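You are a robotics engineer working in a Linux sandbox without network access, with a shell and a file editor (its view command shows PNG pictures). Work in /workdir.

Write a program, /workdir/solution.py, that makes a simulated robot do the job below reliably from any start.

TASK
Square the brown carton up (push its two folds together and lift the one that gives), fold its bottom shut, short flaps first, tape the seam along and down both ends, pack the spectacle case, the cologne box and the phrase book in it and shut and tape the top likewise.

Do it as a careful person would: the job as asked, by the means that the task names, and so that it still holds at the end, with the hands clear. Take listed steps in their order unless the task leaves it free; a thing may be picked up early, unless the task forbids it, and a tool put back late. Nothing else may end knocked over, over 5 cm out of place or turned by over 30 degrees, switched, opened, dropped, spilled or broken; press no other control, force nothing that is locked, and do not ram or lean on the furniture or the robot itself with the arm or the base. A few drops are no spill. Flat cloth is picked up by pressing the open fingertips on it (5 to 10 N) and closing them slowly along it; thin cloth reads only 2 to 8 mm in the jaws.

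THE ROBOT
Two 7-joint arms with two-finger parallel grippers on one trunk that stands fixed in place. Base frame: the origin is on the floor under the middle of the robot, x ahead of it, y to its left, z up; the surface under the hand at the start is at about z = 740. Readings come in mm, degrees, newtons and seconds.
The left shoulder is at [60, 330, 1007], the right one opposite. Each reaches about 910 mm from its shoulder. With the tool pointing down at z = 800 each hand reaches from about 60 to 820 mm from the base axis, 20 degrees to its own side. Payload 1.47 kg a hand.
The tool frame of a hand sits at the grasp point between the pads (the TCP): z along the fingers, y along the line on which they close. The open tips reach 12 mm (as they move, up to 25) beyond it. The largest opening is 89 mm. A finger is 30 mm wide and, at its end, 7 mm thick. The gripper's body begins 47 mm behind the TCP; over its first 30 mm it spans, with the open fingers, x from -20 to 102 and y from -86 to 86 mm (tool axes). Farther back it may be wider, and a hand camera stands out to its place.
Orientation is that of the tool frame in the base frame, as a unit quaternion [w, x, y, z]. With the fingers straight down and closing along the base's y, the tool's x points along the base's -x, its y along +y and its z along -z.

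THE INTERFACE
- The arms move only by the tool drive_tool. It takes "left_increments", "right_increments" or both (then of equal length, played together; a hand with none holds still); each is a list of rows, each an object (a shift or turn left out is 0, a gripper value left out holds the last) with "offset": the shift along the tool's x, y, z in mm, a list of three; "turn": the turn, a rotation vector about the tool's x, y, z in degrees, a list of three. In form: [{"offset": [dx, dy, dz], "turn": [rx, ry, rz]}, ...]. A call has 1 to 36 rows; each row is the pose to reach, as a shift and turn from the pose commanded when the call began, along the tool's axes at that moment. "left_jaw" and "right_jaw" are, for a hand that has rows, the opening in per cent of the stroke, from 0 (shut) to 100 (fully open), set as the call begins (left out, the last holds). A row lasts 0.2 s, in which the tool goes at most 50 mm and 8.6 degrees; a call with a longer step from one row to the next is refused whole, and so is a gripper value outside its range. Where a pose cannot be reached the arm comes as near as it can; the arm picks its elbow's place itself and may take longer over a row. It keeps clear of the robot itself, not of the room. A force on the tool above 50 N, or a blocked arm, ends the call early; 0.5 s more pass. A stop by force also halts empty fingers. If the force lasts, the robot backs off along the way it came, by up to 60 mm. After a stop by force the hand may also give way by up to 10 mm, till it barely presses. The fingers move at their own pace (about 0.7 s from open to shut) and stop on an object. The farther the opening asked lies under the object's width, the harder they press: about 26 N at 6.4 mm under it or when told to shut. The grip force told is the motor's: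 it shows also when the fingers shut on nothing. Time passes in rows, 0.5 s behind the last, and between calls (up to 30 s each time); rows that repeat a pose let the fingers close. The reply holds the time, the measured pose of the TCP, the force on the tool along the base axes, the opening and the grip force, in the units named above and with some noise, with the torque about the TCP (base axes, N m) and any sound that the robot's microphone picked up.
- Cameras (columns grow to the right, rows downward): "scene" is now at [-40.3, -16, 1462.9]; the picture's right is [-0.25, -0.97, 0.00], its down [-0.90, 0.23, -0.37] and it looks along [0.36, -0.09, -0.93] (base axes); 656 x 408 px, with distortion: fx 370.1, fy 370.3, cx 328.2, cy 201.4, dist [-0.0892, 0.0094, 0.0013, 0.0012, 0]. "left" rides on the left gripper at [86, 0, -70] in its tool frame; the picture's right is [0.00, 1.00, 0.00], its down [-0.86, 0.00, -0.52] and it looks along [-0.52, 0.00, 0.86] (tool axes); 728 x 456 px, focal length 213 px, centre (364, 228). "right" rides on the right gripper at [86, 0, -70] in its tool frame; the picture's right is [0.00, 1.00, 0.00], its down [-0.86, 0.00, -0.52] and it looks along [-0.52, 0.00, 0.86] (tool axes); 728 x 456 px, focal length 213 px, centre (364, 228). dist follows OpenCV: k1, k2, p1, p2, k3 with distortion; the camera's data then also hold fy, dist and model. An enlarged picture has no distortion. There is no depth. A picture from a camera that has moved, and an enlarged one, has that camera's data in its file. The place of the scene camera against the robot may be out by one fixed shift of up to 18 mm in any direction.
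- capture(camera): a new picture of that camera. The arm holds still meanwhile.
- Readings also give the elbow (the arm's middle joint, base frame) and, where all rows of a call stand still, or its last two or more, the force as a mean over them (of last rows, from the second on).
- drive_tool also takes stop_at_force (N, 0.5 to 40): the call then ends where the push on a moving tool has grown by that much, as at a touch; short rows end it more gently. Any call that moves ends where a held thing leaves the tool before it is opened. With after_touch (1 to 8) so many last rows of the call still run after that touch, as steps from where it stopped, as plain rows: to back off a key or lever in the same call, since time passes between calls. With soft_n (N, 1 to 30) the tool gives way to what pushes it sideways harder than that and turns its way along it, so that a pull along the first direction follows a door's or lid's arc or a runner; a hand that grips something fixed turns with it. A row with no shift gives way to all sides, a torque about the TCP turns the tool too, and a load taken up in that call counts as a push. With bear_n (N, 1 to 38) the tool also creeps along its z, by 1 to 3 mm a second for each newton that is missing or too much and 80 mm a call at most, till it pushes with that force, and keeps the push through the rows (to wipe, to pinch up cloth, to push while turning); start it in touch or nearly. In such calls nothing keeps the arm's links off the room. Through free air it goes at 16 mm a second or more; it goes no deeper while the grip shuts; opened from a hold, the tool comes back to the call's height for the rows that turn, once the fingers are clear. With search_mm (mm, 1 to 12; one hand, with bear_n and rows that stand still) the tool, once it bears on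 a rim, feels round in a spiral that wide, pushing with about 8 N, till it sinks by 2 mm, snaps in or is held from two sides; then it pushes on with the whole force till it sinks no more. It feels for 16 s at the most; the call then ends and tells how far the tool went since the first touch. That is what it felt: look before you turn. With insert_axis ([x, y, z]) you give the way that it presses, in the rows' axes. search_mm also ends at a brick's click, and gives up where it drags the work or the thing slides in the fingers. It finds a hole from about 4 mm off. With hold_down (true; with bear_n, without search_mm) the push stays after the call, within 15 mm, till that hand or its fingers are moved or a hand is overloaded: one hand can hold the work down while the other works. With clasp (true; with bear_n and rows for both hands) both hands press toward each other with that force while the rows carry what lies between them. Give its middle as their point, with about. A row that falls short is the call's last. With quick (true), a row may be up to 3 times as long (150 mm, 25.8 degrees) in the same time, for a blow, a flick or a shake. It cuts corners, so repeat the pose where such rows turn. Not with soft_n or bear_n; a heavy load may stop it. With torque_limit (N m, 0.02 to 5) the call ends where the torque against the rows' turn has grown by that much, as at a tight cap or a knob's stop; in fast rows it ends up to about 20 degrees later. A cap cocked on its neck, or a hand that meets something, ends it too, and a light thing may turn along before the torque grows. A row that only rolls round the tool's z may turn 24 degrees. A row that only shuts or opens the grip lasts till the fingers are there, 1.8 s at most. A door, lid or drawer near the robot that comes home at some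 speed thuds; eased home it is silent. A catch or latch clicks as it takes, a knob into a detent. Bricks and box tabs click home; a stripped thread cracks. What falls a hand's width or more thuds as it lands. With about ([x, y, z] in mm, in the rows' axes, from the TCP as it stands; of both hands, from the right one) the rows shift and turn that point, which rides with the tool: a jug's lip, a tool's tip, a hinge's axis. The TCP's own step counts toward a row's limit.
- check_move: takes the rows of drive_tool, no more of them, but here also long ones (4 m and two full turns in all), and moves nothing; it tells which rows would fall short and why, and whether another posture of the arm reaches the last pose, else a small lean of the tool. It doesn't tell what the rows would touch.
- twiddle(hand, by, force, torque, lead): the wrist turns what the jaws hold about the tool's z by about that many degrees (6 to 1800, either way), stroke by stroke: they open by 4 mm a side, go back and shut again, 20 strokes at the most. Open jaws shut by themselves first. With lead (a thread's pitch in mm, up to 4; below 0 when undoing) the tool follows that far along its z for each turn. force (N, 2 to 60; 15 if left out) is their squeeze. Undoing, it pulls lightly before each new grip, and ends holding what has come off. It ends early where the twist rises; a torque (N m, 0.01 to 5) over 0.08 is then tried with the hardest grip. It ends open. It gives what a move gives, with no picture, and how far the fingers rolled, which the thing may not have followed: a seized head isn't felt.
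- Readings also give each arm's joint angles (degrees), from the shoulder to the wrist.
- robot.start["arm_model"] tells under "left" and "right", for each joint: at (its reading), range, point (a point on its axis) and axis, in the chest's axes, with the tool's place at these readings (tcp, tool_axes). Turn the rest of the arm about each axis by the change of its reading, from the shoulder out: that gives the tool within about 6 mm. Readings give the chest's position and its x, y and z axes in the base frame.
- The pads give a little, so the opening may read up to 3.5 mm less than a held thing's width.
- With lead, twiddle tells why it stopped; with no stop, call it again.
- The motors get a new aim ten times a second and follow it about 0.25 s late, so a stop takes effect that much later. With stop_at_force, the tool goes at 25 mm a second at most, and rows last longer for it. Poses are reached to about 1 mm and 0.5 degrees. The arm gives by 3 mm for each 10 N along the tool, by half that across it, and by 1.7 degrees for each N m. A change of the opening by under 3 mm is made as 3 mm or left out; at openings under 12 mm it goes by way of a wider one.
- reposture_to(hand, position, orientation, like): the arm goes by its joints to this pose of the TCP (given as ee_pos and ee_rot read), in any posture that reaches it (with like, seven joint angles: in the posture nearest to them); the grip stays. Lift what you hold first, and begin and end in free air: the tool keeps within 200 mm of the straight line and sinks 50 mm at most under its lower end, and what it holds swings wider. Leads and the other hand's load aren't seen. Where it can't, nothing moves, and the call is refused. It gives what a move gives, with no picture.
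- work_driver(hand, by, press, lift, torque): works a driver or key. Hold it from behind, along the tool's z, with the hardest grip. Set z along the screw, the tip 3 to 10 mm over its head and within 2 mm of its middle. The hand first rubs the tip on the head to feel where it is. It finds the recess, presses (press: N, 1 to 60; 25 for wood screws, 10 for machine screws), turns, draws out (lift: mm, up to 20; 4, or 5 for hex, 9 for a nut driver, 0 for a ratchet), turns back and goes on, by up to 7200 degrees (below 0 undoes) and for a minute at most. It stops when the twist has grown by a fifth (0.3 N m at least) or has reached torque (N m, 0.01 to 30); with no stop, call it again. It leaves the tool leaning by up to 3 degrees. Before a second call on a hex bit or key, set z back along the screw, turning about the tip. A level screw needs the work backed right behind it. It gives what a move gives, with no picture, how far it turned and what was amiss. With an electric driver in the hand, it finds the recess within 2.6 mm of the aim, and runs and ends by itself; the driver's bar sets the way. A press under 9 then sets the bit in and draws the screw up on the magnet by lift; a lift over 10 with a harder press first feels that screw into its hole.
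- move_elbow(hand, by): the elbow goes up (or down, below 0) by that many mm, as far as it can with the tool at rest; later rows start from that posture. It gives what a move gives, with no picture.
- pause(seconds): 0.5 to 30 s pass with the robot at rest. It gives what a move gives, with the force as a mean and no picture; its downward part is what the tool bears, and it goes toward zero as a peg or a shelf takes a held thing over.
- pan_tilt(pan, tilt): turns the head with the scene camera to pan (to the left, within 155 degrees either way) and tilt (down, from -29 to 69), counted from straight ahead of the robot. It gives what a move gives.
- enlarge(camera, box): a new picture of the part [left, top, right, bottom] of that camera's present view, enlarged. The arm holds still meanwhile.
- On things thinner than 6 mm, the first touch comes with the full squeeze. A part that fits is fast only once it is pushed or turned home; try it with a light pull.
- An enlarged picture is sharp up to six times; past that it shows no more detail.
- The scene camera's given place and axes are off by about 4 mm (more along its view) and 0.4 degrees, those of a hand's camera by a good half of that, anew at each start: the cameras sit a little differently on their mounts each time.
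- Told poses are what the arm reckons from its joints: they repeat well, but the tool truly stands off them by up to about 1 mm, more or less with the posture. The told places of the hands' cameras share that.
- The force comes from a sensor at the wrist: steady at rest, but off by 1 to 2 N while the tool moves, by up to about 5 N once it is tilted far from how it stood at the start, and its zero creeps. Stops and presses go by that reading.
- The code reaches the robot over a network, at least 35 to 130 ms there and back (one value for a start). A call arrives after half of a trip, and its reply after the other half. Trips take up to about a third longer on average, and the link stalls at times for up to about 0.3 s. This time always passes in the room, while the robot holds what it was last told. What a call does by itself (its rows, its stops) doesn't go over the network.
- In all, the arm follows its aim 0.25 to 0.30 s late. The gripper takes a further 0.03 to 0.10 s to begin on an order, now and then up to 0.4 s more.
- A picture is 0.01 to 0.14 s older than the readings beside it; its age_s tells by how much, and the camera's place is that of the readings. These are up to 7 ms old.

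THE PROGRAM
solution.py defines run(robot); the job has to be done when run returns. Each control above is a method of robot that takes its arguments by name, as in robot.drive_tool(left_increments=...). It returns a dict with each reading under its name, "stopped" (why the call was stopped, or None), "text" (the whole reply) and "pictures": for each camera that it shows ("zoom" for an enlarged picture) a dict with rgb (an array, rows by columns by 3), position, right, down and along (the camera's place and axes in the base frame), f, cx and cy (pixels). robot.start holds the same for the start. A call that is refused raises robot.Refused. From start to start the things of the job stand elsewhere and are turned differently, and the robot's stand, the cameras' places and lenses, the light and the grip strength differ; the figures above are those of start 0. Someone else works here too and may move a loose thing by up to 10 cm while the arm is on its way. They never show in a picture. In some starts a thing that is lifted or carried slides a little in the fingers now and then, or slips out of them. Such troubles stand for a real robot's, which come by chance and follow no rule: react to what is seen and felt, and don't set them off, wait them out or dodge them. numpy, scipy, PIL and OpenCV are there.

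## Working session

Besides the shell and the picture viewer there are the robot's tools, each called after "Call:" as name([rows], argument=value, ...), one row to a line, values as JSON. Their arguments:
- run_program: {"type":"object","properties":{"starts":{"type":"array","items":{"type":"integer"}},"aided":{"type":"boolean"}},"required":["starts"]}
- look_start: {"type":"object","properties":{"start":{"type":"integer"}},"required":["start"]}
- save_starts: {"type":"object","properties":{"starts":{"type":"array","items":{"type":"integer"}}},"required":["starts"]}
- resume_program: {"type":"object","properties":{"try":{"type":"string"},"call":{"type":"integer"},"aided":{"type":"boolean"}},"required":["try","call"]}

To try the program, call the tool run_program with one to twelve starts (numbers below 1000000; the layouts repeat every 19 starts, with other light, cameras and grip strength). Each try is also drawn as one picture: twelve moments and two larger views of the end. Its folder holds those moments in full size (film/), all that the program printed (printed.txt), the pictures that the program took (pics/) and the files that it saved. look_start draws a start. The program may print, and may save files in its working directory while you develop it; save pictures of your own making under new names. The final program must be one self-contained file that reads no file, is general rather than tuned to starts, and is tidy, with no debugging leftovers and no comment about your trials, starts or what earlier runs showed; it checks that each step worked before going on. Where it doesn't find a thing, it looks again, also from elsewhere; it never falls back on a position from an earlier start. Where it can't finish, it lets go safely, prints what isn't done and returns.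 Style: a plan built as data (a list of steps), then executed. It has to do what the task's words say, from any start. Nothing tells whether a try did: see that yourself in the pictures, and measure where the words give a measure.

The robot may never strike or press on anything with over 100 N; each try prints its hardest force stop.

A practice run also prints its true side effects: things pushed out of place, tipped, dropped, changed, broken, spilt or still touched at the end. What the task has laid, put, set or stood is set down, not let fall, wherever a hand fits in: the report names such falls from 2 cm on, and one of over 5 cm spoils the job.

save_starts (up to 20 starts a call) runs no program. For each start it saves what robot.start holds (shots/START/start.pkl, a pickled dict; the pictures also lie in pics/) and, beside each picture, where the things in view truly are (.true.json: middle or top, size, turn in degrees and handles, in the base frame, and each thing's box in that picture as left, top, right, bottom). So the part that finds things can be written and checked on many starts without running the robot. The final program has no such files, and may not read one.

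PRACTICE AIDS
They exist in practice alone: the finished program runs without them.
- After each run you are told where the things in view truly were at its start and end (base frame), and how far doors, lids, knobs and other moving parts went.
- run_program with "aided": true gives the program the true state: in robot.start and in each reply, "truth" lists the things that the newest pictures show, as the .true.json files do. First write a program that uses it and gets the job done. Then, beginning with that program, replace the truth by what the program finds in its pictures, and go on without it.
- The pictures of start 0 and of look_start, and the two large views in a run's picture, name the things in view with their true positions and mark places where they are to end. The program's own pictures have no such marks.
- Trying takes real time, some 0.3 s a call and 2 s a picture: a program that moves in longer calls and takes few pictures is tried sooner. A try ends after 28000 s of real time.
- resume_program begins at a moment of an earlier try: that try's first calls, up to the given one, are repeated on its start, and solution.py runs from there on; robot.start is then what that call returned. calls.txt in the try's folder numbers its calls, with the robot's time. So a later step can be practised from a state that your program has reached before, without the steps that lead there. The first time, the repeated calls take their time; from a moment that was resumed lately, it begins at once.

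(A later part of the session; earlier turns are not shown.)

```bash
cd /workdir; ls; wc -l src/*.py
```

```text
dev
pics
runs
shots
solution.py
src
start0
  160 src/1_geom.py
  360 src/2_arms.py
  131 src/3_shapes.py
  232 src/4_eyes.py
  148 src/5_poses.py
  673 src/6_job.py
 1704 total
```

```bash
cd /workdir; cat src/1_geom.py src/2_arms.py
```

```text
"""Squares up a flat carton, shuts and tapes its bottom, packs it, shuts and tapes its top.

Lengths are in mm, angles in degrees, forces in N. A thing's frame has its origin on the
table and z up; the carton's y runs along its seam to the robot's left.
"""
import math
import re
from contextlib import suppress
from dataclasses import dataclass
from functools import partial
from itertools import product
from operator import itemgetter
from typing import Callable, NamedTuple

import cv2
import numpy as np
from scipy.optimize import minimize
from scipy.spatial.transform import Rotation

X, Y, Z = np.eye(3)
SIDE = {'left': 1, 'right': -1}
OTHER = {'left': 'right', 'right': 'left'}
TABLE = 740.0


class Trouble(Exception):
    """A step did not work out."""


class Hindered(Trouble):
    """A move ended before its goal."""


def require(condition, complaint):
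    if not condition:
        raise Trouble(complaint)


# ------------------------------------------------------------------ geometry

def vec(*values):
    return np.array(values, float)


def unit(v):
    return v / np.linalg.norm(v)


def cos_sin(angle):
    return math.cos(math.radians(angle)), math.sin(math.radians(angle))


def turn(axis, angle):
    return Rotation.from_rotvec(axis * angle, degrees=True).as_matrix()


def turn_between(a, b):
    """Rotation vector from orientation a to b, in a's axes."""
    return Rotation.from_matrix(a.T @ b).as_rotvec(degrees=True)


def running_turns(start, orientations):
    """Rotation vectors from a start to one orientation after another; they run on past half a turn."""
    turns = [np.zeros(3)]
    for R in orientations:
        short = turn_between(start, R)
        long = short * (1 - 360 / max(np.linalg.norm(short), 1e-9))
        turns.append(min(short, long, key=lambda option: np.linalg.norm(option - turns[-1])))
    return turns[1:]


def axes(z, x):
    """Orientation with this z axis and its x axis as near to x as it can be."""
    z = unit(z)
    x = unit(x - z * (x @ z))
    return np.column_stack([x, np.cross(z, x), z])


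def sweep(first, last, step):
    return np.linspace(first, last, max(2, math.ceil(abs(last - first) / step) + 1))


class Pose(NamedTuple):
    p: np.ndarray
    R: np.ndarray

    def __matmul__(self, other):
        return Pose(self.p + self.R @ other.p, self.R @ other.R)

    def inverse(self):
        return Pose(-self.R.T @ self.p, self.R.T)

    def place(self, points):
        return self.p + points @ self.R.T

    def moved(self, offset):
        return Pose(self.p + offset, self.R)

    def at_height(self, z):
        return Pose(vec(self.p[0], self.p[1], z), self.R)

    def toward(self, other, part):
        rotation = Rotation.from_rotvec(part * turn_between(self.R, other.R), degrees=True)
        return Pose(self.p + part * (other.p - self.p), self.R @ rotation.as_matrix())

    def gap(self, other):
        """Distance and angle to another pose."""
        return np.linalg.norm(other.p - self.p), np.linalg.norm(turn_between(self.R, other.R))

    @property
    def yaw(self):
        return math.degrees(math.atan2(self.R[1, 0], self.R[0, 0]))


def turned(axis, angle):
    return Pose(np.zeros(3), turn(axis, angle))


STILL = turned(Z, 0)


def on_table(x, y, yaw=0.0):
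    return Pose(vec(x, y, TABLE), turn(Z, yaw))


def block(x, y, z):
    """The corners of a box with these ranges."""
    return np.array(list(product(x, y, z)), float)


def clearance(points, pose, corners):
    """How far the points stay off the box that encloses these corners in a frame; below zero inside it."""
    local = pose.inverse().place(points)
    return np.maximum(corners.min(0) - local, local - corners.max(0)).max(1).min()


def as_way(poses):
    return [poses] if isinstance(poses, Pose) else list(poses)


def in_turn(*moves):
    """Equally long ways from moves made one after another; a hand with no part in a move waits."""
    ways = {hand: [] for hand in moves[0]}
    for move in moves:
        count = len(next(iter(move.values())))
        for hand, way in ways.items():
            way += move.get(hand) or [way[-1]] * count
    return ways


def fill_in(ways, step, twist):
    """Splits the legs of equally long lists of poses into rows that are played together."""
    rows = [[] for _ in ways]
    for i in range(1, len(ways[0])):
        gaps = [way[i - 1].gap(way[i]) for way in ways]
        count = max(1, math.ceil(max(max(d / step, a / twist) for d, a in gaps) - 1e-6))
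        for row, way in zip(rows, ways):
            row += [way[i - 1].toward(way[i], (k + 1) / count) for k in range(count)]
    return rows


# ------------------------------------------------------------------ the arms

STROKE = 88.7
FINGER_HALF_WIDTH, FINGER_THICKNESS = 15.0, 7.0
WRIST_TO_TCP, EASY_REACH = 247.0, 625.0
TRAVEL_HEIGHT, MIDLINE, ELBOW_ROOM = TABLE + 390, -230.0, 220.0
TOLERABLE, HOPELESS = 1.5, 20.0    # as faults
MAST = np.linspace(vec(-90, 0, TABLE), vec(-60, 0, TABLE + 720), 12)
CAMERA = vec(90, 0, -80)
# An arm is reckoned as a chain of points from the shoulder over the TCP to the camera.
ELBOW, WRIST, GRIPPER, TCP = 4, 10, 12, 15
LINK_POINTS = np.array([np.interp(np.arange(17), [0, ELBOW, WRIST, 11, TCP, 16], knot) for knot in np.eye(6)]).T


def tip_reach(opening):
    """How far the fingertips stand out beyond the TCP."""
    return float(np.interp(opening, [0, 20, 44.5, 55, 64, STROKE], [24.5, 25.2, 23.7, 22.3, 20.6, 12.3]))


def fingertips(point, R, opening, x=0.0, y=0.0):
    """Tool pose that has the spot (x, y) of the fingertips' plane at a point."""
    return Pose(point - R @ vec(x, y, tip_reach(opening)), R)


def hand_parts(opening):
    """Boxes round the gripper's body, its camera, its fingers and their knuckles."""
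    half = opening / 2
    finger = [block((-17, 17), (half - 2, half + 14), (-22, tip_reach(opening) + 2)),
              block((-16, 16), (half, half + 45), (-55, -30))]
    return [block((-45, 31), (-56, 56), (-68, -46)), block((65, 110), (-20, 20), (-105, -60)),
            *[part * vec(1, side, 1) for side in (1, -1) for part in finger]]


def fault(margin, comfortable):
    """Nothing for a comfortable margin, one for no margin, and steeply more beyond."""
    return np.maximum(1 - margin / comfortable, 0) ** 4


class Postures(NamedTuple):
    """Postures in which an arm can begin a way."""
    faults: np.ndarray
    joints: np.ndarray
    links: np.ndarray    # by posture, moment and point of the chain


class Arm:
    """Kinematics of one arm, to choose a posture that lasts through a whole way."""

    def __init__(self, start, hand):
        model, chest = start['arm_model'][hand], np.array(start['chest axes'])
        self.side = SIDE[hand]
        self.at, self.limits = np.array(model['at']), np.array(model['range'])
        self.points = start['chest position'] + np.array(model['point']) @ chest
        self.axes = np.array([unit(a) for a in np.array(model['axis']) @ chest])
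        self.tool = Pose(start['chest position'] + np.array(model['tcp']) @ chest,
                         (np.array(model['tool_axes']) @ chest).T)
        self.seeds = np.random.default_rng(0).uniform(
            [-120, -50, -120, 70, -90, -20, -160], [120, 50, 120, 160, 90, 110, 160], (120, 7))

    def in_reach(self, pose):
        """The pose, drawn toward the shoulder as far as the arm's length asks."""
        out = pose.place(-WRIST_TO_TCP * Z) - self.points[1]
        reach = EASY_REACH + 50 * np.linalg.norm(np.cross(unit(out), pose.R[:, 2])) ** 2
        excess = np.linalg.norm(out[:2]) - math.sqrt(max(reach ** 2 - out[2] ** 2, 0))
        return pose.moved(-max(excess, 0) * unit(out * (X + Y)))

    def forward(self, joints):
        """TCP, tool axes, joint points and joint axes for rows of joint angles."""
        R, t = np.tile(np.eye(3), (len(joints), 1, 1)), np.zeros((len(joints), 3))
        points, directions = [], []
        for point, axis, angle in zip(self.points, self.axes, np.radians(joints - self.at).T):
            points.append(R @ point + t)
            directions.append(R @ axis)
            R = R @ Rotation.from_rotvec(angle[:, None] * axis).as_matrix()
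            t = points[-1] - R @ point
        return R @ self.tool.p + t, R @ self.tool.R, np.stack(points, 1), np.stack(directions, 1)

    def solve(self, joints, pose, rounds):
        """Least joint motion toward a pose; also gives what is still missing."""
        for _ in range(rounds):
            p, R, points, directions = self.forward(joints)
            error = np.hstack([pose.p - p, 300 * Rotation.from_matrix(pose.R @ R.swapaxes(1, 2)).as_rotvec()])
            jacobian = np.concatenate([np.cross(directions, p[:, None] - points), 300 * directions], 2)
            gram = jacobian.swapaxes(1, 2) @ jacobian + 100 * np.eye(6)
            change = np.degrees(jacobian @ np.linalg.solve(gram, error[..., None]))[..., 0]
            change *= np.minimum(1, 20 / (np.abs(change).max(1, keepdims=True) + 1e-9))
            joints = np.clip(joints + change, *self.limits.T)
        return joints, np.linalg.norm(error, axis=1)

    def skeleton(self, joints):
        """The chain of points for rows of joint angles."""
        p, R, points, _ = self.forward(joints)
        knots = np.stack([*points.swapaxes(0, 1)[1:6:2], p - WRIST_TO_TCP * R[:, :, 2], p, p + R @ CAMERA], 1)
        return np.einsum('ij,njk->nik', LINK_POINTS, knots)

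    @staticmethod
    def crowding(links, room):
        """How badly the links come near the furniture, the arm's own column and the mast."""
        arm = links[:, :, ELBOW:GRIPPER + 2]
        beside_column = links[:, :, WRIST] - links[:, :, 0]
        beside_column[..., 2] = np.maximum(beside_column[..., 2], 0)
        return (fault((arm[..., 2] - 50 - np.maximum(room.height(arm, 62), TABLE + 60)).min((1, 2)), 60)
                + fault(np.linalg.norm(beside_column, axis=2).min(1) - 140, 60)
                + fault(np.linalg.norm(arm[..., None, :] - MAST, axis=4).min((1, 2, 3)) - 95, 60))

    def postures(self, rows, present, room, settled):
        """Plays the rows from many postures, or from the present one alone, and keeps the best."""
        first = present[None]
        if not settled:
            first, missing = self.solve(np.vstack([first, self.seeds]), rows[0], 40)
            first = first[missing <= max(2, missing.min())]
        joints, links, to_limit, short = first, [], [], []
        for pose in rows:
            joints, missing = self.solve(joints, pose, 4)
            links.append(self.skeleton(joints))
            to_limit.append(np.minimum(joints - self.limits[:, 0], self.limits[:, 1] - joints).min(1))
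            short.append(missing)
        links = np.stack(links, 1)
        faults = (fault(np.min(to_limit, 0) - 4, 30) + np.max(short, 0) / 2 + self.crowding(links, room)
                  + (first[:, 2] / 200) ** 2 + np.abs(first - present).sum(1) / 2000)
        best = np.argsort(faults)[:30]
        return Postures(faults[best], first[best], links[best].astype(np.float32))


class Grip(NamedTuple):
    tool: Pose       # in the thing's frame
    hover: Pose      # from where the hand's camera looks for the thing
    width: float     # of the thing between the pads
    wide: float      # the opening on the way down
    tight: float     # the opening that is asked for to hold it
    firm: bool = True    # whether the thing keeps its pose between the pads


@dataclass
class Load:
    hand: str
    name: str
    grip: Grip
    opening: float
    first_seen: Pose = None    # the thing in the tool's frame, before it was lifted
    slid: Pose = STILL         # what the tool has to make up for since then


class Hands:
    """Moves both hands through poses given in the base frame."""

    def __init__(self, robot):
        self.robot, self.reply = robot, robot.start
        self.arms = {hand: Arm(robot.start, hand) for hand in SIDE}
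        self.aim = {hand: self.pose(hand) for hand in SIDE}
        self.zero = {hand: np.zeros(3) for hand in SIDE}
        self.load = None

    def call(self, name, **arguments):
        try:
            reply = getattr(self.robot, name)(**arguments)
        except self.robot.Refused as refusal:
            raise Trouble(f'{name} was refused: {refusal}') from refusal
        if 'left_ee_pos' in reply:
            self.reply = reply
        return reply

    def pose(self, hand):
        w, x, y, z = self.reply[hand + '_ee_rot']
        return Pose(np.array(self.reply[hand + '_ee_pos']), Rotation.from_quat([x, y, z, w]).as_matrix())

    def joints(self, hand):
        return np.array(self.reply[hand + '_joint angles'])

    def opening(self, hand):
        return self.reply[hand + '_width']

    def force(self, hand):
        return np.array(self.reply[hand + '_contact_force']) - self.zero[hand]

    def wait(self, seconds):
        self.call('pause', seconds=seconds)

    def tare(self, *hands):
        self.wait(0.5)
        for hand in hands:
            self.zero[hand] = self.zero[hand] + self.force(hand)

    def increments(self, rows):
        def from_aim(aim, poses):
            return [{'offset': (aim.inverse() @ pose).p.tolist(), 'turn': rotation.tolist()}
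                    for pose, rotation in zip(poses, running_turns(aim.R, [pose.R for pose in poses]))]

        return {hand + '_increments': from_aim(self.aim[hand], poses) for hand, poses in rows.items()}

    def play(self, rows, openings=None, **options):
        """Plays equally long lists of poses; tells whether a touch ended them."""
        count = len(next(iter(rows.values())))
        jaws = {hand + '_jaw': min(100.0, 100 * width / STROKE) for hand, width in (openings or {}).items()}
        for first in range(0, count, 36):
            increments = self.increments({hand: poses[first:first + 36] for hand, poses in rows.items()})
            reply = self.call('drive_tool', **increments, **(jaws if first == 0 else {}), **options)
            stop = reply['stopped'] or ('a pose is out of reach' if 'out of reach' in reply['text'] else None)
            wanted = {hand: rows.get(hand, [self.aim[hand]] * count) for hand in SIDE}
            self.aim = {hand: self.pose(hand) if stop else wanted[hand][:first + 36][-1] for hand in SIDE}
            self.check_load()
            if stop and 'changed' in stop:
                return True
            if stop:
                # Open fingers that come off the flaps are reported like a lost load.
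                where = re.search(r'stopped in row (\d+) .*the held thing left', reply['text'])
                if not where:
                    raise Hindered(stop)
                row = min(first + int(where[1]), count) - 1
                return self.move({hand: poses[row:] for hand, poses in wanted.items()}, 45, 8, **options)
        return False

    def grip(self, hand, name, grip):
        self.set_jaws({hand: grip.tight})
        self.load = Load(hand, name, grip, self.opening(hand))

    def let_go(self, opening):
        hand, self.load = self.load.hand, None
        self.set_jaws({hand: opening})

    def holds(self, hand):
        return self.load is not None and self.load.hand == hand

    def slid(self, hand):
        return self.load.slid if self.holds(hand) else STILL

    def check_load(self):
        load = self.load
        if load and self.opening(load.hand) < load.opening - 3.5:
            self.load = None
            raise Trouble(f'the {load.name} slipped out of the fingers')

    def ease_off(self):
        """Gives way to whatever the hands bear on."""
        for _ in range(4):
            pushes = {hand: self.force(hand) for hand in SIDE if np.linalg.norm(self.force(hand)) > 9}
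            if pushes:
                self.shift({hand: 8 * unit(push) for hand, push in pushes.items()}, 4)

    def move(self, ways, step=35, twist=7, openings=None, **options):
        """Takes each hand through its pose or list of poses."""
        ways = {hand: [self.aim[hand]] + as_way(way) for hand, way in ways.items()}
        return self.play(dict(zip(ways, fill_in(list(ways.values()), step, twist))), openings, **options)

    def feel_way(self, ways, step=15):
        """Moves slowly where nothing should be met."""
        require(not self.move(ways, step, stop_at_force=10), 'something is in the way')

    def shift(self, offsets, step=35, **options):
        return self.move({hand: self.aim[hand].moved(offset) for hand, offset in offsets.items()}, step, **options)

    def set_jaws(self, openings):
        self.play({hand: [self.aim[hand]] for hand in openings}, openings)

    def press(self, directions, newtons, stiffness, reach=25):
        """Feeds each hand along its direction till it pushes with that force."""
        fed = dict.fromkeys(directions, 0.0)
        for _ in range(14):
            lack = {hand: newtons + self.force(hand) @ way for hand, way in directions.items()}
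            if max(map(abs, lack.values())) < 0.7 + 0.1 * newtons:
                return
            feed = {hand: float(np.clip(lack[hand] / stiffness, -6, 6)) for hand in directions}
            fed = {hand: fed[hand] + feed[hand] for hand in directions}
            require(max(fed.values()) < reach, 'nothing pushes back where the carton should be')
            self.play({hand: [self.aim[hand].moved(feed[hand] * way * part) for part in (0.5, 1, 1, 1)]
                       for hand, way in directions.items()})
        raise Trouble('the push does not settle')

    def aloft(self, hand, pose):
        """The pose at a height where neither hand nor load can swing into anything, and that on its own side."""
        over = pose.at_height(TRAVEL_HEIGHT + (80 if self.holds(hand) else 0))
        intrusion = max(0, ELBOW_ROOM - SIDE[hand] * (pose.p[1] - MIDLINE))
        return [self.arms[hand].in_reach(over.moved(aside * SIDE[hand] * Y)) for aside in (0, intrusion)]

    def withdraw(self, **options):
        """Takes both hands straight up and then apart; where the arms hinder each other, a little apart first."""
        for sidestep in (0, 40, 80):
            first = {hand: self.aim[hand].moved(sidestep * vec(0, side, 0.3)) for hand, side in SIDE.items()}
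            ways = {hand: [pose] + self.aloft(hand, pose) for hand, pose in first.items()}
            ways = {hand: way for hand, way in ways.items() if self.aim[hand].gap(way[-1])[0] > 2}
            with suppress(Hindered):
                if not (ways and self.move(ways, 45, **options)):
                    return
            self.ease_off()
        raise Trouble('the hands cannot be withdrawn')

    def back_out(self):
        """Withdraws by feel, as it is not known what the hands are near."""
        self.ease_off()
        self.withdraw(stop_at_force=15)

    def rows_from_aloft(self, ways):
        ways = {hand: self.aloft(hand, way[0])[::-1] + way for hand, way in ways.items()}
        return {hand: way[:1] + rows for (hand, way), rows in zip(ways.items(), fill_in(list(ways.values()), 60, 15))}

    def fault_of(self, hand, way, room):
        """How badly a way suits an arm that has the room to itself."""
        rows = self.rows_from_aloft({hand: way})[hand]
        return self.arms[hand].postures(rows, self.joints(hand), room, False).faults[0]

    def rank_postures(self, hand, rows, room, settled):
        """An arm's postures for rows that are played beside the other arm's, and their faults."""
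        own, other = (self.arms[side].postures(rows.get(side, [self.aim[side]]), self.joints(side), room, fixed)
                      for side, fixed in ((hand, False), (OTHER[hand], OTHER[hand] in settled)))
        faults = own.faults.copy()
        for i, links in enumerate(own.links):
            gaps = np.linalg.norm(links[:, 2:, None] - other.links[:, :, None, 2:], axis=4)
            gaps[:, :, GRIPPER - 1:, GRIPPER - 1:] = np.inf
            faults[i] += np.min(fault(gaps.min((1, 2, 3)) - 95, 70) + other.faults - other.faults.min())
        return own.joints, faults

    def reposture(self, hand, pose, joints):
        """Tells whether the arm got to the pose, if not in that posture then in its present one."""
        x, y, z, w = Rotation.from_matrix(pose.R).as_quat().tolist()
        try:
            reply = self.call('reposture_to', hand=hand, position=pose.p.tolist(), orientation=[w, x, y, z],
                              like=joints.tolist())
        except Trouble:
            if self.falling_short({hand: [pose]}):
                return False
            self.move({hand: pose}, 45)
            return True
        self.aim[hand] = self.pose(hand) if reply['stopped'] else pose
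        self.check_load()
        require(not reply['stopped'], reply['stopped'])
        return True

    def falling_short(self, rows):
        """The hands that could not play their rows to the end."""
        picks = np.unique(np.linspace(0, len(next(iter(rows.values()))) - 1, 36).round().astype(int))
        reply = self.call('check_move', **self.increments({hand: [rows[hand][i] for i in picks] for hand in rows}))
        return [hand for hand in rows if f'{hand} hand would fall short' in reply['text']]

    def begin(self, ways, room):
        """Brings hands high over the first poses of their ways, in postures that last all along."""
        self.withdraw()
        rows, tried = self.rows_from_aloft(ways), {hand: [] for hand in ways}
        unfit = list(ways)
        for _ in range(5):
            for hand in unfit.copy():
                joints, faults = self.rank_postures(hand, rows, room, SIDE.keys() - set(unfit))
                require(faults.min() < HOPELESS, f'the {hand} arm cannot get there')
                faults += sum(0.5 * (np.abs(joints - earlier).max(1) < 25) for earlier in tried[hand])
                tried[hand].append(joints[faults.argmin()])
                if self.reposture(hand, rows[hand][0], tried[hand][-1]):
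                    unfit.remove(hand)
            unfit = unfit or self.falling_short(rows)
            if not unfit:
                self.move({hand: self.aloft(hand, way[0])[0] for hand, way in ways.items()}, 45)
                return
        raise Trouble(f'the {unfit[0]} arm has no posture for it')

    def outlines(self):
        """Convex bodies that enclose both arms."""
        bodies, cube = [], block(*[(-52, 52)] * 3)
        for hand, arm in self.arms.items():
            bodies += [self.pose(hand).place(part) for part in hand_parts(self.opening(hand))]
            bodies += [point + cube for point in arm.skeleton(self.joints(hand)[None])[0, :TCP - 1]]
        return bodies
```

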